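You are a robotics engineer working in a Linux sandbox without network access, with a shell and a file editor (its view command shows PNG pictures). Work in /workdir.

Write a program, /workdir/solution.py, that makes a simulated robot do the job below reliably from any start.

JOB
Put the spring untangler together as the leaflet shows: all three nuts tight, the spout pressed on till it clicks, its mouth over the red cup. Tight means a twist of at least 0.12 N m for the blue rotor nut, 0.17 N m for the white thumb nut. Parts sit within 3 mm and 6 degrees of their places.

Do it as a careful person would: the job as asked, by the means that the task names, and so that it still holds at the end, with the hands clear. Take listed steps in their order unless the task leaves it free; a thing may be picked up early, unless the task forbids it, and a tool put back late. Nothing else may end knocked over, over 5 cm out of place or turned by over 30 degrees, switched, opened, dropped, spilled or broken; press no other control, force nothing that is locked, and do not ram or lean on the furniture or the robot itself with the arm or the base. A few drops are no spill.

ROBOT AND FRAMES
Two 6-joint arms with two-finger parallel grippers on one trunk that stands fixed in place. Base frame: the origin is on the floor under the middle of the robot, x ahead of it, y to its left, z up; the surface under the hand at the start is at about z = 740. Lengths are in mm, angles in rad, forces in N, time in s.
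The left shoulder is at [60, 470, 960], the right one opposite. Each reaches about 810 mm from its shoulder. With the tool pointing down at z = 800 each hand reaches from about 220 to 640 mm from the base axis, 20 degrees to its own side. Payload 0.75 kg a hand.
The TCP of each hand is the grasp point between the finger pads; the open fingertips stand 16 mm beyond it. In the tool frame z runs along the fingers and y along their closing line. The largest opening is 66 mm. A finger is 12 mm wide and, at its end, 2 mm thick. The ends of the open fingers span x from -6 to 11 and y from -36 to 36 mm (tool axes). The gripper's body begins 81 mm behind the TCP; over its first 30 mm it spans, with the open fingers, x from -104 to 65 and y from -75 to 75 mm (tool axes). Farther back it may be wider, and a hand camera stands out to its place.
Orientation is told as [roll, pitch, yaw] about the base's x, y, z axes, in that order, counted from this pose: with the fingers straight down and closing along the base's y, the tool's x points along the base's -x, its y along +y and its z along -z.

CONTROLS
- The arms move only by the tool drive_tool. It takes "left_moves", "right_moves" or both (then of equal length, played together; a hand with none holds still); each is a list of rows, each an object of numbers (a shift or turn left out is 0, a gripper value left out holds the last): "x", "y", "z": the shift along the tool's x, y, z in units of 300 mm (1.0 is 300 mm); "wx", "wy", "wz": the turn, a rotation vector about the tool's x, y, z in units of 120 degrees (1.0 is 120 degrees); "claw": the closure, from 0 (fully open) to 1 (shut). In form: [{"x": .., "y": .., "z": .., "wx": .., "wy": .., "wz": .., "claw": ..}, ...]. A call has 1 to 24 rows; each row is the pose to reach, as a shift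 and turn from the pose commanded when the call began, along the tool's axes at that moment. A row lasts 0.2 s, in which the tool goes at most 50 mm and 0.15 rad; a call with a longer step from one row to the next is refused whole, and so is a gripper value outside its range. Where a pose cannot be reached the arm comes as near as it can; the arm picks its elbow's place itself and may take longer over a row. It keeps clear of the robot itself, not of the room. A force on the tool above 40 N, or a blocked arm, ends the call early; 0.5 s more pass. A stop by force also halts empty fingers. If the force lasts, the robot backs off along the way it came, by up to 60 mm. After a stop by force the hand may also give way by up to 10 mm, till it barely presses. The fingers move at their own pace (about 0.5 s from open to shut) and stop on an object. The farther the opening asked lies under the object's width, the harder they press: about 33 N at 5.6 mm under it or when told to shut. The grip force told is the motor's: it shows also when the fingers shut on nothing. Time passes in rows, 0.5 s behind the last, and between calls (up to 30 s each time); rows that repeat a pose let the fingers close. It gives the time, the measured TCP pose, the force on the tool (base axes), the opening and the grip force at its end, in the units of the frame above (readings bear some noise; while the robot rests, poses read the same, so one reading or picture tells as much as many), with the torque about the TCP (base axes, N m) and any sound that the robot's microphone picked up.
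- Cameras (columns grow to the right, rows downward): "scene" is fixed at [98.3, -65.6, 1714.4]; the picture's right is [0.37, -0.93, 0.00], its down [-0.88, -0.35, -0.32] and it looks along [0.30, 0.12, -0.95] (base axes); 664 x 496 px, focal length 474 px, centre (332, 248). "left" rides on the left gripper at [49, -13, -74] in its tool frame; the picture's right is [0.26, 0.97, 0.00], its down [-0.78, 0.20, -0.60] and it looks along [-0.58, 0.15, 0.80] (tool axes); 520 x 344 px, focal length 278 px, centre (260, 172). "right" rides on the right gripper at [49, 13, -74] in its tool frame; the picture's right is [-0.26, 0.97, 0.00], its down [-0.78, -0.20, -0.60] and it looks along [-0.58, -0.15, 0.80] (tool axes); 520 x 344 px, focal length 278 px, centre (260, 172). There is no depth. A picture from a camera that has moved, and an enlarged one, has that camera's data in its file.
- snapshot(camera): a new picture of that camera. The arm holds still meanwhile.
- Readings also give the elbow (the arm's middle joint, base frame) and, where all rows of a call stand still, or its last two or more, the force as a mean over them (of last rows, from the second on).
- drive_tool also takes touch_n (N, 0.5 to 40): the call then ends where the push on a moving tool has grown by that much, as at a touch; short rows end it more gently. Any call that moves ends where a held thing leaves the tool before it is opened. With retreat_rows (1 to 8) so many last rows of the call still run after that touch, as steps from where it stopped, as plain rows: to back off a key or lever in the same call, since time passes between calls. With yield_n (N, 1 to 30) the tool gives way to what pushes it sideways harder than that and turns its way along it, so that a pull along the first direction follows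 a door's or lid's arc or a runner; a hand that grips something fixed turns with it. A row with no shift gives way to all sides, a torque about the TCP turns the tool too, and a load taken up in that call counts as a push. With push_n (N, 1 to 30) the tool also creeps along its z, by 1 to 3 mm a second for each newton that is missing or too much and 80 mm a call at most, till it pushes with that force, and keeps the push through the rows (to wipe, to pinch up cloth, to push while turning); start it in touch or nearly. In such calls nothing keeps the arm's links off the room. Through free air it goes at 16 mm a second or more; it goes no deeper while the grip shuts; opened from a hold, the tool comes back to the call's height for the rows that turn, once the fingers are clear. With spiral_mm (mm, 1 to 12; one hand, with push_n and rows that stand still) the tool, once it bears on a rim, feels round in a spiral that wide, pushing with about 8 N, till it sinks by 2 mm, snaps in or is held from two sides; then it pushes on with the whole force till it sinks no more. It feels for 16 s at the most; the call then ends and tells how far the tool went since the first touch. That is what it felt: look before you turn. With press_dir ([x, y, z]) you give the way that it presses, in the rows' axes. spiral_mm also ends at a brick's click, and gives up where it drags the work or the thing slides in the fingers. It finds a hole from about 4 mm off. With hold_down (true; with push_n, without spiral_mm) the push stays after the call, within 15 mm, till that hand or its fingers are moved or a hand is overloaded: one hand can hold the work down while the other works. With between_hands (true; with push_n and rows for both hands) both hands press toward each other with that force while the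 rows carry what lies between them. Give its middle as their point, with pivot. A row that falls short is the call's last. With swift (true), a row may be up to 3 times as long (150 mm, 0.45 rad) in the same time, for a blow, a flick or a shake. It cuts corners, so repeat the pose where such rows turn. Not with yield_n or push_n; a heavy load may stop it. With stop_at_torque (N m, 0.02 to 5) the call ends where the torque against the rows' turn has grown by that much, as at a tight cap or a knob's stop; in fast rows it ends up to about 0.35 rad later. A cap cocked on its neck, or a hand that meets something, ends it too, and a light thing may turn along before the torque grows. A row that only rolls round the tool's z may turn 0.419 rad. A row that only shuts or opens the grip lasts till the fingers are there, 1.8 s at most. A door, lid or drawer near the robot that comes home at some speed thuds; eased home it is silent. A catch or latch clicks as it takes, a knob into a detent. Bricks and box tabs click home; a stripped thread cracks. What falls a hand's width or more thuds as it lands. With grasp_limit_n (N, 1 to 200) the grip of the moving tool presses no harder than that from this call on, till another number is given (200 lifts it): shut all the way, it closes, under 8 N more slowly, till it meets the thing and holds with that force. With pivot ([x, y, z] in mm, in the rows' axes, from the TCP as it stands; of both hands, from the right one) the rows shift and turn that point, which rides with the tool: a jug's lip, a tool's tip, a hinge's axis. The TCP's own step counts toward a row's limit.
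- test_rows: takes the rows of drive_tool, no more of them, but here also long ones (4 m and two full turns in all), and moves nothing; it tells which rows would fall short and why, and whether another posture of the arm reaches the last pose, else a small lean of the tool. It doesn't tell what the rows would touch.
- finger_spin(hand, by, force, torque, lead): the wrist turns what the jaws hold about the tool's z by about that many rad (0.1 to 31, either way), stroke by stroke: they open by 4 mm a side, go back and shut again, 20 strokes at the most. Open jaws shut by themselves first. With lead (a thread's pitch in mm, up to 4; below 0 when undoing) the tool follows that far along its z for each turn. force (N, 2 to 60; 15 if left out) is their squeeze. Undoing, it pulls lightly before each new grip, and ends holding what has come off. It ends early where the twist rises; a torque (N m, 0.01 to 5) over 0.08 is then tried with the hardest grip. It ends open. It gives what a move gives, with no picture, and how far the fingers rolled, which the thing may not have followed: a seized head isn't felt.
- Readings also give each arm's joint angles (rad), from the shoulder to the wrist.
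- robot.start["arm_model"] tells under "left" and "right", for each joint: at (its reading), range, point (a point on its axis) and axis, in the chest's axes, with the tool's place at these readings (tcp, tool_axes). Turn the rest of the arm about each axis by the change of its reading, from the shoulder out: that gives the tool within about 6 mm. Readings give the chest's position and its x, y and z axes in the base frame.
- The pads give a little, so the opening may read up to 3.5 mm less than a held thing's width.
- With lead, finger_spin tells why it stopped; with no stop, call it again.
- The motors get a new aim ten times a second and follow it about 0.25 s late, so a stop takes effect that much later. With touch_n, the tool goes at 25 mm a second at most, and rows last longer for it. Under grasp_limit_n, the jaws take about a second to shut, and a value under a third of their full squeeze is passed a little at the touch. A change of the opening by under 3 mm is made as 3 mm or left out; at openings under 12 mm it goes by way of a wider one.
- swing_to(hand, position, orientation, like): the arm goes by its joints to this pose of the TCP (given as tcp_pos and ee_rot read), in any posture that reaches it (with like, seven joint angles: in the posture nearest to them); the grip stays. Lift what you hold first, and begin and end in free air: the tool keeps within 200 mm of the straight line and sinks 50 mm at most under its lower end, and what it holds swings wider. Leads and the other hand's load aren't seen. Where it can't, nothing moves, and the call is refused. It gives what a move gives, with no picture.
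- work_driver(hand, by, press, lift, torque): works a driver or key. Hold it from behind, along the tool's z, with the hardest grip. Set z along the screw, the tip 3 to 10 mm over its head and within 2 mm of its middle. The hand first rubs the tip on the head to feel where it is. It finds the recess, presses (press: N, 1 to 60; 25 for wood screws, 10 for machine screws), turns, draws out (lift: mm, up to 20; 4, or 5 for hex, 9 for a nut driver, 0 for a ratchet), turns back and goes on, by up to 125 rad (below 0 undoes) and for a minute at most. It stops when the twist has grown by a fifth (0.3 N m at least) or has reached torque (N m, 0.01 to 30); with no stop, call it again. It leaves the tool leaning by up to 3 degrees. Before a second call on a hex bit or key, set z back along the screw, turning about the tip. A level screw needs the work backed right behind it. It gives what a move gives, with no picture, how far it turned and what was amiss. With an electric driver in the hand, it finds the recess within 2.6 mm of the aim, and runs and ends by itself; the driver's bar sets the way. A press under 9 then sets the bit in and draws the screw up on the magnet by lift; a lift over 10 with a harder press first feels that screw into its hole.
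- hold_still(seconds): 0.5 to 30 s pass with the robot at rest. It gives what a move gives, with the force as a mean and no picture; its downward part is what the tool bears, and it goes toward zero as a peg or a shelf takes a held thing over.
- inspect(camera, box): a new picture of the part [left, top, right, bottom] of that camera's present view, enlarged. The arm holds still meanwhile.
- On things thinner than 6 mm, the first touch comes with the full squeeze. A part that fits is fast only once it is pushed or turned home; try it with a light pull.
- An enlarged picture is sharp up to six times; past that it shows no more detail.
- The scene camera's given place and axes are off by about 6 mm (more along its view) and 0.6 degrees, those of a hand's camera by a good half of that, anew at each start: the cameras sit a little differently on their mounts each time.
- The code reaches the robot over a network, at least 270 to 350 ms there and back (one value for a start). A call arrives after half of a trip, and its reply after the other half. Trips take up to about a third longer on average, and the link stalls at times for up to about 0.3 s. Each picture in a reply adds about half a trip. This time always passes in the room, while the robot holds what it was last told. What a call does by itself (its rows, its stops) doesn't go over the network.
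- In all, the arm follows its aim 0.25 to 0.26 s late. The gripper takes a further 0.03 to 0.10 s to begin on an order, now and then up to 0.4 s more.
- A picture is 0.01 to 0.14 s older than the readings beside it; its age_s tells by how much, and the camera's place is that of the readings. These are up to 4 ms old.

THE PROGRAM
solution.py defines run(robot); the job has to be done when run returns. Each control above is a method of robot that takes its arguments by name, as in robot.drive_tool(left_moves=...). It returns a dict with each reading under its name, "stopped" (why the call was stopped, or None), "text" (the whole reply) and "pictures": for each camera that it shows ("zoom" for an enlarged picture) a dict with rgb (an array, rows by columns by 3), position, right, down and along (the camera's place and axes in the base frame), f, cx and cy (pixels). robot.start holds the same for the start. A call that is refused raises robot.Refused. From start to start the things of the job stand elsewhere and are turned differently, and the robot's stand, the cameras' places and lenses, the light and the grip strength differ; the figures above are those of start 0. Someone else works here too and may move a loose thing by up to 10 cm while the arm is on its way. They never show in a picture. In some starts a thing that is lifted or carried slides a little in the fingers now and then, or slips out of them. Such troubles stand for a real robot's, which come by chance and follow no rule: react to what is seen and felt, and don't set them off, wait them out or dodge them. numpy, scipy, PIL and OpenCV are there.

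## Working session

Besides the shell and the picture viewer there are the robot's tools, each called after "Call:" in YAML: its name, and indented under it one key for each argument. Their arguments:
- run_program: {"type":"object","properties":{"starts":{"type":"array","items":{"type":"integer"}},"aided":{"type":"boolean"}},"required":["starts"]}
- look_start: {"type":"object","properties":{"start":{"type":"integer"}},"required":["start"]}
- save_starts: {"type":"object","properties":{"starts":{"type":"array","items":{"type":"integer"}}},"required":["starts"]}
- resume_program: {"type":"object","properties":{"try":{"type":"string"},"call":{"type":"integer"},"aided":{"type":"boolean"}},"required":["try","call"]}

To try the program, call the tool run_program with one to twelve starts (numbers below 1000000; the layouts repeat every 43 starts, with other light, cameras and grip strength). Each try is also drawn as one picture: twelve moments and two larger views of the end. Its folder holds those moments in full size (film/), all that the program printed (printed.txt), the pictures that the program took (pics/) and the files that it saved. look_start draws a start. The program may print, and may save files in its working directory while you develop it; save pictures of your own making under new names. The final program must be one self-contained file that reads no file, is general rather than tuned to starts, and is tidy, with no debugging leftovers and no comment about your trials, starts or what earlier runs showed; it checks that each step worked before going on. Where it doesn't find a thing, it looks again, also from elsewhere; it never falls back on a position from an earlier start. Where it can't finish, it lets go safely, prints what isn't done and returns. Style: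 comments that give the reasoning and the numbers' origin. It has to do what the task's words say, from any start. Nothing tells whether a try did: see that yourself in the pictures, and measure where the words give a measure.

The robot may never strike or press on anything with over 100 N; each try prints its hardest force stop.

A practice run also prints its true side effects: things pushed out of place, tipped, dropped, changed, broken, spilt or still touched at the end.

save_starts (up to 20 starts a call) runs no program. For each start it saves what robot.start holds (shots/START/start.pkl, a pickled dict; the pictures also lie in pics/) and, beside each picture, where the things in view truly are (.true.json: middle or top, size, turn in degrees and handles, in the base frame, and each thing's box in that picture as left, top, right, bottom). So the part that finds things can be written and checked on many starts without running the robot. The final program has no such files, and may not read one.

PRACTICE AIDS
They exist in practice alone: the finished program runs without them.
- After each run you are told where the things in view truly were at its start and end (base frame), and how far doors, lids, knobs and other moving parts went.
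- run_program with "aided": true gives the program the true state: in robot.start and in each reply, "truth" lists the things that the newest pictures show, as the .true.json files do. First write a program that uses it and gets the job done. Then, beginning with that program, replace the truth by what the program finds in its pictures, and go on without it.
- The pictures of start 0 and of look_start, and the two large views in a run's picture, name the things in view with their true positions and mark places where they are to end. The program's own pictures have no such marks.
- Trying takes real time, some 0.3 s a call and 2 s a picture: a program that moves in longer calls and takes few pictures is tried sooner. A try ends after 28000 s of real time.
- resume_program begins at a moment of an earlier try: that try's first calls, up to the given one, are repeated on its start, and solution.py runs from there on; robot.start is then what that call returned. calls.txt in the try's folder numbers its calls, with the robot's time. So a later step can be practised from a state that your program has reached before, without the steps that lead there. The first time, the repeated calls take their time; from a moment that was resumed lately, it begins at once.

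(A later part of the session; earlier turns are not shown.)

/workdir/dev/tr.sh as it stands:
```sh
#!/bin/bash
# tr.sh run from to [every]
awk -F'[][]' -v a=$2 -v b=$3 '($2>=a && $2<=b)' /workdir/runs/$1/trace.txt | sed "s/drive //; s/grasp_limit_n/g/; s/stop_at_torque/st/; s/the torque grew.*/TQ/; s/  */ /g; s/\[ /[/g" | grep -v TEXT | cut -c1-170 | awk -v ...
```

```bash
cd /workdir; cat src/25_parts.py; cat src/50_room.py
```

```text
# ------------------------------------------------------------------------------ parts and holds

class Hold:
    """A way to grip a part: the tool's pose in the part's frame, and the width between the pads."""

    def __init__(self, contact, closing, approach, width, beyond=6.0, pad=PAD_X, fits=True,
                 cost=0.0):
        R = np.array([np.cross(closing, approach), closing, approach]).T
        self.G = pose(contact - R @ (pad, 0, FINGER_TIP - beyond), R)
        self.contact, self.width, self.beyond, self.cost = contact, width, beyond, cost
        self.fits = fits                              # whether the part can be assembled so
        self.opening, self.margin = min(width + 13, WIDEST), 2.5      # margin: to its neighbours

    def slid(self, G):
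        """This hold as it has really turned out."""
        hold = copy(self)
        hold.G = G
        return hold

    def snug(self):
        """This hold for a tight spot: the fingers open less and don't go as deep."""
        hold = self.slid(self.G @ pose((0, 0, 2.5 - self.beyond)))
        hold.opening, hold.margin = self.width + 6.5, 1.4
        return hold


def fan(contact, closing, approach, width, leans, both=False, **details):
    """Holds that lean about the closing line, so that the pads stay flat on the part."""
    closings = [np.array(closing, float)] + both * [-np.array(closing, float)]
    return [Hold(np.array(contact, float), c, turn(np.multiply(closing, lean * DEG)) @ approach,
                 width, **details) for c in closings for lean in leans]


def make_holds():
    x, y, down = np.eye(3)[0], np.eye(3)[1], -UP
    upright = (0, 15, -15, 30, -30, 42, -42, 52, -52)
    fallen = (70, -70, 90, -90, 110, -110, 135, -135, 160, -160, 180)
    holds = {
        "rotor": (fan((20, 0, 11.5), y, down, 3, upright[:3], beyond=5)
                  + fan((21, 0, 11.5), y, down, 3, upright[:7], True, beyond=2.5, fits=False,
                        cost=1)),
        "drum": fan((0, 38.5, 62), y, down, 3, upright, True, beyond=7),
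        "lid": [h for a in np.arange(12) * PI / 6
                for h in fan((SOCKET_X, 0, 17), rz(a) @ y, down, 24.8, upright[:7], beyond=5.5)],
        "spout": fan((3, 0, 25.5), y, down, 15.8, (0, 12, -12), True),
        "base": []}
    for a in np.arange(24) * PI / 12:                 # round things, which let the base swivel
        holds["base"] += fan((DISH_X, 0, 72), rz(a) @ y, down, 57, upright)
        holds["base"] += fan((0, 0, 90), rz(a) @ y, down, 7.8, upright, cost=2)
    for side in (1, -1):
        for along in (30, 38, 46):
            holds["spout"] += fan((along, 0, SPOUT_RISE), UP, side * y, 15.8, upright, True,
                                  beyond=4.5, fits=False)
        for leg, width in (((SPOUT_SPAN, 0, 3), 15.8), ((0, 0, 8), 22)):
            holds["spout"] += fan(leg, x, side * y, width, upright, True, beyond=4.5, fits=False,
                                  cost=2)
    for name, height, width in (("cup", 36, 48), ("funnel", 47, 56)):
        holds[name] = fan((0, 0, height), y, down, width, upright)
        holds[name] += fan((0, 0, height), y, down, width, fallen, fits=False)
    for name, width in (("blue nut", 23), ("white nut", 24.4)):
        # To be spun, a nut has to sit on the wrist's axis.
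        holds[name] = fan((0, 0, 10), y, down, width, (0,), pad=0)
        holds[name] += fan((0, 0, 10), y, down, width, upright[1:] + fallen[:6], fits=False)
        holds[name] += fan((0, 0, 6.4), y, down, width, fallen[6:], beyond=3.5, fits=False)
    return holds


HOLDS = make_holds()
ROUND = [pose(R=rz(a)) for a in np.arange(24) * PI / 12]
# Turns about its own axis that leave a part looking the same.
SAME = {"rotor": ROUND[::6], **dict.fromkeys(("lid", "spout", "base", "board"), ROUND[:1])}


class Part:
    """`place` is its pose on the base, `entry` how far above that it meets what it goes on."""

    def __init__(self, name, place=(0, 0, 0), entry=0.0):
        self.name, self.shape = name, SHAPES[name]
        self.place, self.entry = pose(place), entry
        self.hover = 45.0 if name == "drum" else entry + 16           # the drum, over the rotor
        self.T, self.fitted = None, False             # T: where it lies; None while not known
        self.hold = self.came_from = None             # how and where it was last picked up
        self.missed = False                           # whether a glance has once found it gone
        self.astray = False                           # whether it may have landed on the untangler
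        self.height, self.tight = 0.0, False          # of a nut on its thread
        self.same = SAME.get(name, ROUND)
        self.turns = ROUND if name == "rotor" else self.same          # that it may be fitted with


def make_parts():
    """In the leaflet's order."""
    hub, lid = COLLAR_TOP + ROTOR_HEIGHT, RING_TOP + DRUM_HEIGHT
    return [Part("rotor", (0, 0, COLLAR_TOP), SHAFT_TIP - COLLAR_TOP),
            Part("blue nut", (0, 0, hub), SHAFT_TIP - hub),
            Part("drum", (0, 0, RING_TOP), DISC_TOP - RING_TOP),
            Part("lid", (0, 0, lid), ROD_TIP - lid),
            Part("white nut", (0, ROD_Y, LID_TOP), ROD_TIP - LID_TOP),
            Part("white nut", (0, -ROD_Y, LID_TOP), ROD_TIP - LID_TOP),
            Part("cup", (DISH_X, 0, DISH_FLOOR), DISH_TOP - DISH_FLOOR),
            Part("spout", (SPIGOT_X, 0, LID_TOP), SPIGOT_TOP - LID_THICK),
            Part("funnel", (SOCKET_X, 0, lid + SOCKET_TOP - FUNNEL_SUNK), FUNNEL_SUNK)]


# Thin plastic is held gently, in N.
GRIP_LIMIT = {"cup": 12, "funnel": 12}


def laid(name, R):
    """The pose in which a thing in this attitude touches the table, centred on the origin."""
    points = skin(name) @ R[:3, :3].T
    low, high = points.min(0), points.max(0)
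    return pose(-np.r_[(low + high)[:2] / 2, low[2]], R[:3, :3])


def make_rests():
    """The attitudes in which each thing can lie on the table, the usual one first."""
    side, over = ry(PI / 2), rx(PI)
    # On its side the funnel rests on its band and the tip of its stem, the spout on its collar.
    rests = {"blue nut": [side, over], "white nut": [side, over], "cup": [side, over],
             "rotor": [over], "lid": [over], "drum": [side], "base": [], "board": [],
             "funnel": [ry(np.arctan2(42, 20)), over]}
    rests = {name: [np.eye(3)] + more for name, more in rests.items()}
    rests["spout"] = [ry(2.5 * DEG) @ rx(side * 90 * DEG) for side in (1, -1)]
    return {name: [laid(name, R) for R in rests[name]] for name in rests}


RESTS = make_rests()


def levelled(name, T):
    """T set exactly to a resting attitude, if it is within 4 degrees of one."""
    middle = skin(name).mean(0)
    for rest in RESTS[name] if name != "spout" else []:
        up = T[:3, :3] @ rest[2, :3]
        if name not in SAME:                          # a round thing rests at any turn
            up = T[:3, :3] @ np.r_[unit(T[2, :2] + 1e-9) * norm(rest[2, :2]), rest[2, 2]]
        if up[2] > np.cos(4 * DEG):
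            R = turn(np.cross(up, UP)) @ T[:3, :3]
            return pose(apply(T, middle) - R @ middle, R)
    return T


def spinless(part, cov):
    """Takes the freedom to turn about its own axis from a round thing: no picture shows it."""
    if part.name in SAME:
        return cov
    keep = np.diag([1, 1, 1, 1, 1, 0.0])
    return keep @ cov @ keep + spread(0.01, 0.01)


def perched(name, T):
    """Whether a thing is up on the untangler rather than down on the table."""
    return apply(T, skin(name))[:, 2].min() > TABLE + 40


def resting(part, T, shift, height=0.8, tilt=0.5):
    """Uncertainty of a thing that lies about and may be `shift` mm off."""
    if part.name == "spout":                          # it may lie propped on other things
        height, tilt = max(height, 0.5 + 0.5 * shift), max(tilt, 1 + shift)
    elif perched(part.name, T):
        height, tilt = max(height, 1 + shift), max(tilt, 2 + 2 * shift)
    return spinless(part, seen_from(pose(middle_of(part.name, T)), T, (shift, shift, height),
                                    (tilt, tilt, 1.5 * shift)))


def convincing(name, found, expected=False):
    """The drum has hardly a colour of its own, and glare can hide the lid's. Less is asked of a
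    thing that is expected there, since a hand that comes close casts its shadow on it."""
    paint = ((found.paint_in_shade if expected else found.paint) > 0.45
             or name == "lid" and found.edges > (0.55 if expected else 0.7))
    if name == "drum":                                # on its side, any straight edge would fit it
        paint = found.paint > 0.1 or found.T[2, 2] > 0.9
    return (found.count >= (300 if name == "base" else 20) and found.edges > 0.45
            and found.all_round > 0.12 and paint)


# ------------------------------------------------------------------------------- keeping clear

@lru_cache(maxsize=None)
def gripper(opening):
    """Points on the gripper in the tool frame, each with the radius that it stands for."""
    fingers, hand = fingers_shape(opening), hand_shape().skin(13)
    near, far = fingers.skin(3), fingers.skin(7)
    fingers = np.vstack([near[near[:, 2] > -6], far[far[:, 2] <= -6]])
    return np.vstack([np.c_[fingers, np.where(fingers[:, 2] > -6, 0, 1.5)],
                      np.c_[hand, np.full(len(hand), 6.0)]])


def forearm(hand, q):
    """The same for the forearm, which is up to 70 mm thick. At a long reach it lies low."""
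    axis = rz(-MIRROR[hand] * q[5]) @ ry(-q[4]) @ UP
    return np.c_[-HAND * UP - np.outer(np.linspace(0, FOREARM, 21), axis), np.full(21, 35.0)]


class Room:
    """Obstacles as a cloud of points."""

    def __init__(self, *clouds):
        self.points = np.vstack([np.empty((0, 3)), *clouds])
        self.tree = cKDTree(np.vstack([(0, 0, -1000), self.points]), balanced_tree=False)

    def clearance(self, T, cloud, most=20.0):
        points, radii = apply(T, cloud[:, :3]), cloud[:, 3]
        d = self.tree.query(points, distance_upper_bound=most + radii.max())[0]
        return min(float((d - radii).min()), most)


def smeared(points, mm):
    """Where a thing's points may come to lie if it ends up this far from where it is meant to."""
    return np.vstack([points[k % 2::2] + rz(k * PI / 3) @ (mm, 0, 0) for k in range(6)])


def above_table(T, cloud):
    return float((cloud[:, :3] @ T[2, :3] - cloud[:, 3]).min()) + T[2, 3] - TABLE


class Clutter:
    """Whatever has no model, as a height map. A spot is free once any camera has seen the green
    table through it, and a thing reaches up only as far as such free spots let it."""
    CELL, LEVELS = 5.0, np.arange(2.0, 270, 8)

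    def __init__(self):
        self.xy = np.stack(np.mgrid[150:760:self.CELL, -600:520:self.CELL], -1)
        self.levels = np.full(self.xy.shape[:2], len(self.LEVELS))
        self.paper = np.zeros(self.levels.shape, bool)
        # A rod may lie just clear of the table, so two low heights have to be seen free as well.
        self.rods = {z: np.ones(self.levels.shape, bool) for z in (7, 12)}

    def carve(self, picture):
        def shows(mask, xy, z):
            return picture.read(mask, np.c_[xy, np.full(len(xy), TABLE + z)])
        green = ndimage.binary_erosion(picture.colour("green") > 0.6)
        for k, z in enumerate(self.LEVELS):
            cells = self.levels > k
            self.levels[cells] = np.where(shows(green, self.xy[cells], z), k, self.levels[cells])
        for z, cells in self.rods.items():
            cells[cells] = ~shows(green, self.xy[cells], z)
        pale = shows(picture.colour("white") > 0.5, self.xy.reshape(-1, 2), 0)
        self.paper |= pale.reshape(self.paper.shape)

    def explain(self, points, margin=9.0):
        """Takes out the cells under a thing that has a model."""
        hull = ConvexHull(points[:, :2]).equations
        for cells in (self.levels, *self.rods.values()):
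            cells[(self.xy @ hull[:, :2].T + hull[:, 2] < margin).all(-1)] = 0

    def depth(self, free):
        return ndimage.distance_transform_edt(~free) * self.CELL

    def inland(self):
        """How far each spot lies within the table's edge. The table's side is green too, which
        puts the edge up to 10 mm too far out."""
        top = ndimage.binary_opening(self.levels == 0, np.ones((5, 5)))
        hull = ConvexHull(self.xy[top]).equations
        return -(self.xy @ hull[:, :2].T + hull[:, 2]).max(-1) - 7

    def cells(self, points):
        """Indices into the map."""
        ij = ((points[..., :2] - self.xy[0, 0]) / self.CELL).round().astype(int)
        return tuple(np.moveaxis(ij.clip(0, np.array(self.levels.shape) - 1), -1, 0))

    def space(self, points):
        """A map of how far each spot is from these points and from the table's edge."""
        taken = np.zeros((2, *self.levels.shape), bool)
        taken[0][self.cells(points)] = True
        taken[1][self.cells(points[points[:, 2] > TABLE + 60])] = True
        # The gripper needs more room beside tall things. Cells that were never seen to be free
        # are mostly shadows of things that have a model, so those count for less.
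        return np.min([self.depth(taken[0]), self.depth(taken[1]) - 12,
                       self.depth(self.levels > 0) + 10, self.inland()], axis=0)

    def points(self):
        free, on_table = self.levels == 0, self.inland() > 5
        # The leaflets are the wide pale things; they are tents, 265 high with sides of slope 3.
        leaflet = ndimage.binary_opening(self.paper & ~free & (free.sum(0) > 10), np.ones((22, 22)))
        leaflet = ndimage.binary_dilation(leaflet, iterations=3)
        depth = self.depth(free)
        limit = np.where(leaflet, 10 + 3 * depth, np.minimum(30 + 6 * depth, 130) * on_table)
        height = np.minimum(np.r_[0, self.LEVELS + 4][self.levels], limit)
        height *= ndimage.binary_opening(~free, np.ones((2, 2)))      # single cells are grain
        for z, cells in self.rods.items():
            height = np.maximum(height, (z + 4) * cells * on_table)
        # Thin things such as springs show smaller than they are.
        wide = ndimage.binary_opening(~free, np.ones((12, 12)))
        wide = ndimage.binary_dilation(wide, iterations=3)
        height = np.maximum(height, ndimage.maximum_filter((height + 4) * (height > 0) * ~wide, 3))
        lowest = ndimage.minimum_filter(height, 3)
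        out = [np.c_[self.xy[height > 0], TABLE + height[height > 0]]]
        for z in self.LEVELS:
            side = (lowest <= z) & (z < height)
            out.append(np.c_[self.xy[side], np.full(side.sum(), TABLE + z)])
        return np.vstack(out)


# The front edge of the robot's own platform, which stands 90 mm above the table.
PLATFORM = np.mgrid[150:196:9, -600:601:9, 790:836:9].reshape(3, -1).T.astype(float)


def strain(arm, T, like=None):
    """How awkward it is for the arm to hold the tool at T (inf if it can't), and the posture."""
    q = arm.joints(T, like)
    if q is None or q[4] < 0.25 or abs(q[3]) > 1.45 or abs(q[5]) > 2.9:
        return np.inf, None
    # Near full stretch the arm's friction is felt many times over along its reach.
    stretch = norm(T[:3, 3] - HAND * T[:3, 2] - SHOULDER[arm.hand])
    if stretch > 597:
        return np.inf, None
    lean = np.arccos(np.clip(-T[2, 2], -1, 1))
    return ((max(stretch - 500, 0) / 45) ** 2 + (lean / 0.55) ** 2 + q[3] ** 2
            + (q[5] / 3.5) ** 2), q


def backed(T, distance):
    return T @ pose((0, 0, -distance))


def raised(T, height):
    return pose((0, 0, height)) @ T


def route(arm, goal, room, cloud):
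    """Joint postures to `goal` by the lowest way that keeps 20 mm clear, or less near its ends;
    and by how much the best way falls short of that, as a share of what may be risked."""
    def lifted(q, height):
        T = arm.tool(q)
        if T[2, 3] >= height:
            return []
        axis, path = unit(np.cross(UP, SHOULDER[arm.hand] - T[:3, 3])), []
        for z in np.linspace(T[2, 3], height, int((height - T[2, 3]) / 50) + 2)[1:]:
            for lean in np.arange(0, 0.8, 0.04):      # high up, the wrist doesn't reach as far out
                up = pose((*T[:2, 3], z), turn(lean * axis) @ T[:3, :3])
                if norm(up[:3, 3] - HAND * up[:3, 2] - SHOULDER[arm.hand]) < 598:
                    break
            q = arm.joints(up, q)
            if q is None:
                break
            path.append(q)
        return path

    def clear(q):
        T = arm.tool(q)
        return min(room.clearance(T, cloud), room.clearance(T, forearm(arm.hand, q)),
                   above_table(T, cloud))
    ends = [(arm.tool(q), clear(q) - 2) for q in (arm.q, goal)]
    best = -np.inf, None
    for height in (0, 840, 890, 940, 990, 1040, 1100, 1160):
        corners = [arm.q, *lifted(arm.q, height), *lifted(goal, height)[::-1], goal]
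        path, spare = [], 0.0
        for a, b in zip(corners, corners[1:]):
            count = int(abs((b - a) * (3, 3, 2, 1, 1, 0.6)).max() / 0.1) + 2   # by each one's lever
            path += list(np.linspace(a, b, count)[1:])
        for q in path:
            wanted = min([19] + [c + 0.2 * norm(arm.tool(q)[:3, 3] - T[:3, 3]) for T, c in ends])
            # A slow arm keeps within about 5 mm of its way.
            spare = min(spare, (clear(q) - wanted) / max(wanted - 6, 8))
            if spare < best[0]:
                break
        if spare > best[0]:
            best = spare, path
        if spare >= 0:
            break
    return best[1], -best[0]
```

```bash
cd /workdir; dev/tr.sh 054_start299 430 1571 | grep "fit lid\|#" | cut -c1-170 | awk '{print}' | head -150
```

```text
[445] fit lid scene f3009 e0.63 p1.00 a0.53 n321 [22.42 16.31 7.44] [1.18 -1.15 -3.63] [374.84 409.88 754.56] 0.2s
[446] fit lid scene f3006 e0.53 p0.74 a0.40 n341 [19.37 -16.26 2.57] [0.6 0.4 -16.97] [375.7 411.22 742.57] 0.2s
[453] fit lid left f781 e0.09 p0.43 a0.04 n78 [-4.28 -1.78 -0.17] [0.02 0.03 -4. ] [347.81 158.66 749.83] 0.2s
[454] fit lid left f745 e0.05 p0.00 a0.07 n48 [-17.19 -7.15 -0.27] [-0.03 0.05 0.2 ] [363.62 165.44 772.27] 0.1s
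[462] fit lid left f747 e0.29 p0.00 a0.18 n146 [17.41 -13.09 -0.1 ] [-0.15 -0.14 19.31] [255.17 -60.7 762.1 ] 0.2s
[463] fit lid left f789 e0.23 p0.50 a0.19 n154 [17.72 7.98 3.34] [0.66 -0.24 -19.82] [259.44 -57.88 743.34] 0.4s
[464] fit lid left f1017 e0.00 p0.00 a0.00 n0 [0. 0. 0.] [0. 0. 0.] [275.21 197.46 762. ] 0.0s
[465] fit lid left f807 e0.00 p0.00 a0.00 n0 [12.81 7.99 -0.31] [-0.33 0.09 -4.33] [202.25 -172.91 739.69] 0.1s
[473] fit lid left f996 e0.00 p0.00 a0.00 n0 [0. 0. 0.] [0. 0. 0.] [663.38 378.94 740. ] 0.0s
[474] fit lid left f1095 e0.05 p0.00 a0.06 n96 [-2.78 4.12 1.11] [0.09 -0.03 0.32] [510.35 74.61 760.89] 0.1s
[475] fit lid left f1448 e0.25 p0.42 a0.22 n216 [-3.01 -3.78 -2.45] [0.25 0.21 -12.52] [651.17 26.93 764.45] 0.2s
[476] fit lid left f937 e0.22 p0.00 a0.13 n50 [12.41 -18.76 1.84] [-0.19 -0.05 8.62] [518.43 30.13 753.84] 0.1s
[477] fit lid left f1290 e0.13 p0.00 a0.03 n242 [1.96 -4.8 -0.96] [0.08 -0.23 -2.56] [571.24 91.62 739.04] 0.1s
[478] fit lid left f1241 e0.27 p0.53 a0.20 n262 [-7.13 10.93 -1.58] [-1.3 0.46 -16.81] [658.34 23.65 738.42] 0.1s
[485] fit lid left f975 e0.00 p0.00 a0.00 n0 [0. 0. 0.] [0. 0. 0.] [503.37 120.78 740. ] 0.0s
[486] fit lid left f830 e0.00 p0.00 a0.00 n0 [0. 0. 0.] [0. 0. 0.] [503.37 103.73 762. ] 0.0s
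[487] fit lid left f963 e0.06 p0.00 a0.06 n98 [-0.18 -1.31 -0.1 ] [0. -0. -0.71] [498.94 190.86 749.9 ] 0.1s
[488] fit lid left f845 e0.00 p0.00 a0.00 n0 [0. 0. 0.] [0. 0. 0.] [475.44 174.59 772. ] 0.0s
[496] fit lid right f1326 e0.40 p0.00 a0.19 n85 [-1.58 0.45 -0.79] [0.18 -0.31 -9.41] [462.14 -353.88 762.79] 0.1s
[497] fit lid right f1156 e0.00 p0.00 a0.00 n0 [0. 0. 0.] [0. 0. 0.] [435.2 -352.96 740. ] 0.0s
[498] fit lid right f928 e0.12 p0.13 a0.05 n155 [-4.12 -28.19 -7.4 ] [0. -0.26 -18.8 ] [452.88 -298.62 769.4 ] 0.1s
[499] fit lid right f1363 e0.22 p0.25 a0.11 n57 [-7.94 -16.89 6.96] [-0.09 -0.29 -6.32] [681.98 -59.14 746.96] 0.1s
[500] fit lid right f946 e0.28 p0.18 a0.18 n157 [2.53 -15.5 7.65] [-0.44 -0.61 4.98] [431.86 -291.1 747.65] 0.1s
[508] fit lid right f1111 e0.00 p0.00 a0.00 n0 [0. 0. 0.] [0. 0. 0.] [334.87 -9.57 762. ] 0.0s
[509] fit lid right f956 e0.09 p0.00 a0.08 n45 [-11.81 5.11 0.67] [0.02 0.07 3.83] [222.6 -314.6 740.67] 0.1s
[510] fit lid right f1099 e0.16 p0.00 a0.06 n210 [0.56 5.83 -2.54] [0.12 0.28 4.97] [351.47 -106.16 764.54] 0.2s
[511] fit lid right f1267 e0.00 p0.00 a0.00 n0 [0. 0. 0.] [0. 0. 0.] [334.87 -1.05 740. ] 0.0s
[512] fit lid right f1165 e0.18 p0.43 a0.03 n154 [18.09 1.66 1.82] [0.01 -0.04 7.13] [332.45 -98.68 741.82] 0.1s
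[527] fit lid scene f3009 e0.62 p1.00 a0.49 n321 [22.3 16.28 7.17] [1.26 -1.12 -3.57] [374.8 409.76 754.83] 0.2s
[528] fit lid scene f3009 e0.15 p0.67 a0.11 n341 [-4.12 -21.63 3.04] [-0.25 0.14 6.36] [369.8 406.38 743.04] 0.2s
[536] fit lid left f1204 e0.05 p0.00 a0.11 n43 [1.09 -3.59 -0.01] [-0.01 0.02 -2.06] [499.66 -180.44 739.99] 0.1s
[537] fit lid left f1406 e0.00 p0.00 a0.00 n0 [0. 0. 0.] [0. 0. 0.] [494.85 -171.48 762. ] 0.0s
[538] fit lid left f1256 e0.27 p0.21 a0.11 n211 [2.73 -1.96 2.14] [0.49 0.54 -8.27] [656.24 21.58 759.86] 0.1s
[539] fit lid left f698 e0.21 p0.66 a0.11 n134 [-3.6 -15.05 0.19] [-0.21 0.11 19.4 ] [431.29 151.63 750.19] 0.1s
[540] fit lid left f1403 e0.22 p0.54 a0.17 n200 [-5.3 2.35 -1.01] [-1.26 -0.35 1.69] [660.17 24.69 738.99] 0.1s
[541] fit lid left f765 e0.13 p0.31 a0.10 n109 [-28.26 3.94 -1.21] [0.22 -0.16 -15.45] [354.67 168.31 748.79] 0.1s
[550] fit lid left f1620 e0.26 p0.87 a0.13 n320 [-4.65 14.85 -2.28] [-0.05 0.43 1.46] [180.54 48.77 764.28] 0.2s
[551] fit lid left f1471 e0.22 p0.60 a0.14 n329 [-7.63 -3.46 -1.82] [-0.24 0.46 -4.11] [181.64 -8.94 763.82] 0.2s
[552] fit lid left f1471 e0.26 p0.53 a0.11 n330 [1.91 1.88 -3.06] [1.8 1.35 13.43] [188.86 -20.52 736.94] 0.2s
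[553] fit lid left f1648 e0.27 p0.54 a0.18 n332 [-6.39 -16.08 6.32] [0.82 -0.16 0.06] [178.48 48.2 746.32] 0.2s
[562] fit lid left f965 e0.00 p0.00 a0.00 n0 [0. 0. 0.] [0. 0. 0.] [566.94 48.36 752. ] 0.0s
[563] fit lid left f956 e0.00 p0.00 a0.00 n0 [0. 0. 0.] [0. 0. 0.] [561.14 61.13 762. ] 0.0s
[564] fit lid left f996 e0.19 p0.61 a0.09 n200 [1.99 1.19 0.52] [-0.05 0.34 -11.41] [644.18 17.69 740.52] 0.1s
[565] fit lid left f1086 e0.25 p0.00 a0.10 n68 [30.83 -25.26 5.26] [-0.12 -0.68 -2.78] [574.91 78.47 745.26] 0.1s
[566] fit lid left f956 e0.26 p0.38 a0.15 n158 [-2.35 0.03 -0.59] [0.03 -0.19 -1.73] [640.15 26.67 762.59] 0.1s
[567] fit lid left f892 e0.00 p0.00 a0.00 n0 [0. 0. 0.] [0. 0. 0.] [350.01 344.86 740. ] 0.0s
[574] fit lid left f938 e0.00 p0.00 a0.00 n0 [0. 0. 0.] [0. 0. 0.] [300.77 44.09 740. ] 0.0s
[575] fit lid left f781 e0.05 p0.00 a0.08 n32 [1.13 -0.41 0.07] [-0. -0. 0.] [324.56 82.35 771.93] 0.1s
[576] fit lid left f835 e0.00 p0.00 a0.00 n0 [0. 0. 0.] [0. 0. 0.] [275.22 27.04 762. ] 0.0s
[577] fit lid left f963 e0.00 p0.00 a0.00 n0 [0. 0. 0.] [0. 0. 0.] [198.52 361.89 740. ] 0.0s
[578] fit lid left f821 e0.03 p0.23 a0.03 n139 [22.73 -4.79 -1.65] [0.02 -0.16 3.83] [347.04 121.57 748.35] 0.1s
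[579] fit lid left f1010 e0.14 p0.37 a0.06 n341 [2.41 7.57 -3.06] [0.35 0.71 5.59] [208.75 189.71 736.94] 0.1s
[589] fit lid right f1039 e0.00 p0.00 a0.00 n0 [0. 0. 0.] [0. 0. 0.] [435.22 -335.92 762. ] 0.0s
[590] fit lid right f835 e0.20 p0.00 a0.14 n83 [17.92 7.2 -3.12] [-0.13 0.39 0.34] [456.8 -317.03 736.88] 0.1s
[591] fit lid right f1086 e0.00 p0.00 a0.00 n0 [0. 0. 0.] [0. 0. 0.] [392.61 -344.44 740. ] 0.0s
[592] fit lid right f812 e0.00 p0.00 a0.00 n0 [0. 0. 0.] [0. 0. 0.] [350.01 -344.43 762. ] 0.0s
[593] fit lid right f719 e0.00 p0.00 a0.00 n0 [0. 0. 0.] [0. 0. 0.] [501.94 -37.79 752. ] 0.0s
[594] fit lid right f712 e0.00 p0.00 a0.00 n0 [0. 0. 0.] [0. 0. 0.] [444.59 3.18 752. ] 0.0s
[602] fit lid right f869 e0.00 p0.00 a0.00 n0 [0. 0. 0.] [0. 0. 0.] [232.61 -361.48 740. ] 0.0s
[603] fit lid right f1006 e0.19 p0.00 a0.17 n24 [2.15 2.5 -0.13] [-0.01 -0.01 0.26] [467.68 -151.56 739.87] 0.2s
[604] fit lid right f928 e0.00 p0.00 a0.00 n0 [0. 0. 0.] [0. 0. 0.] [232.61 -335.92 762. ] 0.0s
[605] fit lid right f963 e0.01 p0.00 a0.05 n43 [6.29 -2.48 -0.31] [-0.01 -0.04 0.47] [469.12 -147.69 762.31] 0.1s
[606] fit lid right f869 e0.20 p0.45 a0.15 n242 [24.79 -25.9 2.38] [0.87 0.02 -8.7 ] [179.79 -304.17 742.38] 0.1s
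[606] # the lid is nowhere to be seen
[626] fit lid scene f3009 e0.63 p1.00 a0.50 n321 [22.1 16.17 6.59] [1.31 -1.23 -3.72] [374.69 409.55 755.41] 0.2s
[627] fit lid scene f3006 e0.54 p0.74 a0.43 n341 [19.35 -16.23 2.63] [0.58 0.38 -17.01] [375.68 411.19 742.63] 0.2s
[634] fit lid left f830 e0.21 p0.29 a0.18 n226 [1.21 2.71 2.43] [-0.24 -0.45 3.8 ] [654.54 49.66 759.57] 0.1s
[635] fit lid left f881 e0.08 p0.00 a0.10 n49 [-18.38 -22.91 3.2 ] [0.16 0.01 2.3 ] [382.7 146.67 768.8 ] 0.2s
[636] fit lid left f926 e0.05 p0.00 a0.05 n146 [-0.98 -0.8 -0.09] [0.01 0.02 -4.88] [353.86 140.94 749.91] 0.1s
[637] fit lid left f1120 e0.19 p0.48 a0.10 n303 [-0.47 5.56 -0.1 ] [-0.08 -0.21 3.62] [658.81 89.9 739.9 ] 0.1s
[638] fit lid left f807 e0.25 p0.56 a0.10 n214 [0.74 -9.24 3.28] [-0.73 -0.07 -0.27] [658.84 26.89 743.28] 0.2s
[646] fit lid left f1542 e0.18 p0.00 a0.12 n38 [-13.51 -14.71 -3. ] [0.36 0.07 -1.88] [367.73 -170.8 737. ] 0.1s
[647] fit lid left f1055 e0.00 p0.00 a0.00 n0 [-14.29 21.11 5.76] [-0.01 -1.06 5.17] [164.64 148.95 745.76] 0.1s
[648] fit lid left f1517 e0.40 p0.00 a0.16 n51 [-4.79 6.77 -2.76] [-0.2 0.04 -0. ] [336.56 -184.72 764.76] 0.1s
[649] fit lid left f1039 e0.00 p0.00 a0.00 n0 [2.39 -15.1 -6.78] [0.37 -0.56 -3.73] [184.07 142.78 768.78] 0.1s
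[650] fit lid left f1070 e0.22 p0.68 a0.17 n133 [25.46 -7.5 0.11] [-0.41 0.13 -10.5 ] [171.71 97.39 740.11] 0.1s
[658] fit lid left f937 e0.47 p1.00 a0.16 n104 [3.46 -5.14 -0.16] [-0.42 -0.77 2.34] [660.81 62.85 762.16] 0.1s
[659] fit lid left f946 e0.26 p0.00 a0.15 n230 [1.77 8.16 -0.38] [-0.25 -0.27 8.85] [658.76 170.76 762.38] 0.2s
[660] fit lid left f1267 e0.20 p0.39 a0.14 n266 [-6.51 -10.82 2.26] [1. 1.53 -5.31] [665.81 167.26 742.26] 0.1s
[661] fit lid left f975 e0.38 p0.57 a0.20 n80 [-1.95 -0.79 0.3 ] [0.19 -0.37 -2.16] [665.38 51.95 740.3 ] 0.1s
[668] fit lid left f1180 e0.00 p0.00 a0.00 n0 [0. 0. 0.] [0. 0. 0.] [198.53 387.47 740. ] 0.0s
[669] fit lid left f1302 e0.00 p0.00 a0.00 n0 [0. 0. 0.] [0. 0. 0.] [198.53 387.47 762. ] 0.0s
[670] fit lid left f1111 e0.00 p0.00 a0.00 n0 [1.4 -18.73 3.01] [-0.54 -0.41 -3.82] [521.45 213.62 758.99] 0.1s
[671] fit lid left f1010 e0.17 p0.00 a0.12 n49 [-11.62 -1.69 1.32] [0.08 -0.01 23.37] [498.75 216.48 751.32] 0.1s
[672] fit lid left f1062 e0.18 p0.54 a0.15 n223 [6.34 6.5 0.71] [0.06 -0.03 -20.61] [180.95 319.97 740.71] 0.1s
[680] fit lid right f1210 e0.00 p0.00 a0.00 n0 [0. 0. 0.] [0. 0. 0.] [401.98 -29.7 752. ] 0.0s
[681] fit lid right f1225 e0.00 p0.00 a0.00 n0 [0. 0. 0.] [0. 0. 0.] [401.12 -26.62 762. ] 0.0s
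[682] fit lid right f741 e0.13 p0.00 a0.03 n147 [22.98 -1.31 -2.44] [0.18 -0.02 3.08] [409.36 -153.17 737.56] 0.2s
[683] fit lid right f729 e0.11 p0.00 a0.03 n171 [24.46 2.48 2.13] [0.1 -0.19 -11.73] [409.74 -155.01 759.87] 0.1s
[684] fit lid right f1032 e0.32 p0.29 a0.22 n145 [-3.93 11.98 3.57] [-0.13 0.05 0.13] [658.7 -219.81 743.57] 0.1s
[691] fit lid right f869 e0.28 p0.00 a0.22 n32 [-0.39 0.22 -0.09] [-0.01 0.02 2.64] [266.47 -52.58 739.91] 0.2s
[692] fit lid right f816 e0.00 p0.00 a0.00 n0 [0. 0. 0.] [0. 0. 0.] [300.77 -361.47 762. ] 0.0s
[693] fit lid right f860 e0.21 p0.00 a0.08 n111 [-9.42 1.11 1.83] [0.1 -0.03 1.41] [266.15 -70.19 760.17] 0.3s
[694] fit lid right f855 e0.00 p0.00 a0.00 n0 [0. 0. 0.] [0. 0. 0.] [300.77 -361.47 740. ] 0.0s
[695] fit lid right f1180 e0.03 p0.00 a0.03 n127 [9.31 -0.7 -0.71] [-0.05 0.01 -2.34] [275.32 3.42 739.29] 0.1s
[696] fit lid right f937 e0.00 p0.00 a0.00 n0 [0. 0. 0.] [0. 0. 0.] [207.04 -35.15 740. ] 0.0s
[711] fit lid scene f3009 e0.63 p1.00 a0.49 n321 [22.1 16.2 6.67] [1.28 -1.25 -3.66] [374.72 409.55 755.33] 0.2s
[712] fit lid scene f3009 e0.14 p0.67 a0.10 n341 [-4.23 -21.71 2.68] [-0.05 0.36 7.16] [369.93 406.42 742.68] 0.2s
[719] fit lid left f1677 e0.38 p0.87 a0.20 n132 [-1.55 5.55 -3.08] [-0.13 -0.62 0.18] [668.06 -174.84 765.08] 0.1s
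[720] fit lid left f1017 e0.13 p0.00 a0.09 n44 [-11.72 -8.77 -3.38] [0.1 -0.17 1.12] [368.04 62.1 772.38] 0.1s
[721] fit lid left f1241 e0.07 p0.00 a0.07 n37 [-7.77 -2.62 0.97] [0.06 0.13 -2.06] [361.81 56.23 750.97] 0.1s
[722] fit lid left f1661 e0.36 p0.83 a0.18 n128 [-10.11 -10.23 6.08] [0.85 0.12 -9.83] [671.7 -191.75 746.08] 0.1s
[723] fit lid left f1537 e0.17 p0.43 a0.05 n250 [-1.42 8.41 -2.75] [-1.3 1.41 0.94] [660.3 -24.67 737.25] 0.1s
[730] fit lid left f928 e0.00 p0.00 a0.00 n0 [0. 0. 0.] [0. 0. 0.] [275.2 -162.95 740. ] 0.0s
[731] fit lid left f956 e0.26 p0.00 a0.10 n211 [-3.21 -10.08 -0.1 ] [-0.18 -0.31 -1.23] [284.43 -70.62 762.1 ] 0.1s
[732] fit lid left f963 e0.00 p0.00 a0.00 n0 [-7.57 1.01 -1.51] [-1.32 1.02 0.52] [183.54 184.85 738.49] 0.0s
[733] fit lid left f976 e0.00 p0.00 a0.00 n0 [0. 0. 0.] [0. 0. 0.] [283.72 -154.44 762. ] 0.0s
[734] fit lid left f996 e0.30 p0.00 a0.12 n29 [-1.01 -10.54 -2.19] [-0.23 0.21 6.24] [335.96 -121.32 737.81] 0.1s
[735] fit lid left f869 e0.05 p0.00 a0.04 n95 [-14.92 -19.73 -0.56] [0.06 0.09 9.72] [228.87 158.47 739.44] 0.1s
[743] fit lid left f838 e0.00 p0.00 a0.00 n0 [0. 0. 0.] [0. 0. 0.] [384.08 361.9 740. ] 0.0s
[744] fit lid left f803 e0.00 p0.00 a0.00 n0 [0. 0. 0.] [0. 0. 0.] [384.08 361.9 762. ] 0.0s
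[745] fit lid left f846 e0.21 p0.42 a0.14 n143 [-18.31 -15.46 0.17] [0.14 -0.02 -6.83] [426.38 245.34 750.17] 0.1s
[746] fit lid left f816 e0.15 p0.09 a0.08 n134 [2.54 -5.17 0.63] [-0.01 -0.05 22.08] [434.12 273.62 771.37] 0.1s
[747] fit lid left f1017 e0.28 p0.40 a0.21 n287 [-1.5 -2.62 0.04] [0.7 -1.08 0.43] [660.54 196.42 740.04] 0.1s
[755] fit lid left f1070 e0.00 p0.00 a0.00 n0 [0. 0. 0.] [0. 0. 0.] [317.83 61.12 762. ] 0.0s
[756] fit lid left f1062 e0.02 p0.00 a0.08 n19 [-9.07 2.12 -0.6 ] [-0.01 -0.03 -0. ] [318.41 73.18 749.4 ] 0.1s
[757] fit lid left f1195 e0.00 p0.00 a0.00 n0 [0. 0. 0.] [0. 0. 0.] [283.72 10. 740. ] 0.0s
[758] fit lid left f965 e0.17 p0.23 a0.14 n26 [0.72 -1.22 -0.16] [-0.01 0.01 0. ] [191.33 386.99 739.84] 0.1s
[759] fit lid left f937 e0.17 p0.00 a0.18 n33 [-16.91 9.71 0.67] [0.1 0.13 3.43] [193.33 359.73 761.33] 0.1s
[768] fit lid right f1006 e0.00 p0.00 a0.00 n0 [0. 0. 0.] [0. 0. 0.] [358.52 -182.54 740. ] 0.0s
[769] fit lid right f976 e0.00 p0.00 a0.00 n0 [0. 0. 0.] [0. 0. 0.] [358.52 -182.54 762. ] 0.0s
[770] fit lid right f1267 e0.10 p0.40 a0.07 n182 [-2.45 2.63 0.67] [0.03 -0.27 6.45] [346.49 -44.48 740.67] 0.2s
[771] fit lid right f1290 e0.21 p0.32 a0.12 n265 [-3.94 -10.84 2.69] [-0.2 0.23 7.96] [652.86 1.79 742.69] 0.1s
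[779] fit lid right f937 e0.05 p0.00 a0.05 n80 [-13.24 11.49 -0.51] [0.06 0.04 -0.11] [475.06 -199.85 762.51] 0.1s
[780] fit lid right f861 e0.11 p0.00 a0.08 n87 [-6.81 -16.88 -0.52] [-0.13 0.08 6.87] [193.78 -277.03 762.52] 0.1s
[781] fit lid right f853 e0.00 p0.00 a0.00 n0 [0. 0. 0.] [0. 0. 0.] [503.37 -208.1 740. ] 0.0s
[782] fit lid right f1210 e0.29 p0.41 a0.10 n210 [-0.85 3.22 0.42] [-0.01 -0.1 -1.74] [472.52 -277.13 740.42] 0.1s
[783] fit lid right f893 e0.24 p0.99 a0.19 n73 [4.03 -8.28 0.39] [-0.03 0. -1.87] [184.61 -260.29 740.39] 0.1s
[784] fit lid right f1129 e0.20 p0.26 a0.11 n310 [15.63 -7.12 -2.85] [-0.91 -0.53 -6.5 ] [486.29 -329.04 737.15] 0.1s
[784] # the lid is nowhere to be seen
[804] fit lid scene f3009 e0.63 p1.00 a0.53 n321 [22.46 16.3 7.51] [1.17 -1.14 -3.64] [374.83 409.92 754.49] 0.2s
[805] fit lid scene f3009 e0.15 p0.67 a0.10 n341 [-4.37 -21.44 3.5 ] [-0.29 -0.01 6.84] [369.97 406.12 743.5 ] 0.2s
[812] fit lid left f803 e0.00 p0.00 a0.00 n0 [0. 0. 0.] [0. 0. 0.] [637.83 180.42 762. ] 0.0s
[813] fit lid left f1017 e0.00 p0.00 a0.00 n0 [0. 0. 0.] [0. 0. 0.] [358.52 27.05 740. ] 0.0s
[814] fit lid left f838 e0.00 p0.00 a0.00 n0 [0. 0. 0.] [0. 0. 0.] [646.35 188.94 740. ] 0.0s
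[815] fit lid left f965 e0.00 p0.00 a0.00 n0 [0. 0. 0.] [0. 0. 0.] [358.52 35.56 762. ] 0.0s
[816] fit lid left f692 e0.21 p0.33 a0.03 n221 [0.93 -3.74 -0.05] [0.03 -0.12 3.99] [660.72 123.55 739.95] 0.1s
[817] fit lid left f1194 e0.27 p0.38 a0.23 n269 [1.83 2.06 -2.41] [0.31 -0.47 -4.14] [663.93 10.16 737.59] 0.1s
[824] fit lid left f1290 e0.00 p0.00 a0.00 n0 [0. 0. 0.] [0. 0. 0.] [494.87 -162.95 762. ] 0.0s
[825] fit lid left f1214 e0.00 p0.00 a0.00 n0 [0. 0. 0.] [0. 0. 0.] [426.69 -145.92 762. ] 0.0s
[826] fit lid left f1314 e0.00 p0.00 a0.00 n0 [0. 0. 0.] [0. 0. 0.] [486.34 -162.95 740. ] 0.0s
[827] fit lid left f885 e0.11 p0.00 a0.06 n88 [7.89 -21.41 0.84] [0.17 -0.01 10.71] [386.76 -117.39 740.84] 0.3s
[828] fit lid left f1235 e0.00 p0.00 a0.00 n0 [6.94 10.73 -1.15] [-0.14 -0.72 3.07] [431.66 -168.23 738.85] 0.2s
[835] fit lid left f1427 e0.57 p1.00 a0.30 n324 [17.02 -0.99 5.22] [-2.05 -0.71 7.99] [380.16 404.04 756.78] 0.2s
[836] fit lid left f1326 e0.35 p0.14 a0.12 n105 [-2.27 -1.99 -1.08] [0.57 0.37 -3.04] [666.41 361.96 738.92] 0.1s
[844] fit lid left f928 e0.05 p0.00 a0.07 n27 [-1.89 -7.23 0.18] [0.02 0. 5.34] [488.61 194.57 750.18] 0.1s
[845] fit lid left f996 e0.06 p0.00 a0.05 n56 [-10.27 3.84 0.58] [0.08 0.05 16.26] [483.89 199.91 761.42] 0.1s
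[853] fit lid right f1099 e0.33 p0.00 a0.13 n149 [7.58 12.05 1.51] [0.26 -0.01 0.26] [471.24 -355.9 760.49] 0.1s
[854] fit lid right f1129 e0.29 p0.12 a0.07 n166 [7.6 -14.82 -0.06] [0.23 0.21 -0.21] [473.01 -353.76 739.94] 0.1s
[855] fit lid right f817 e0.00 p0.00 a0.00 n0 [0. 0. 0.] [0. 0. 0.] [418.18 -335.92 762. ] 0.0s
```

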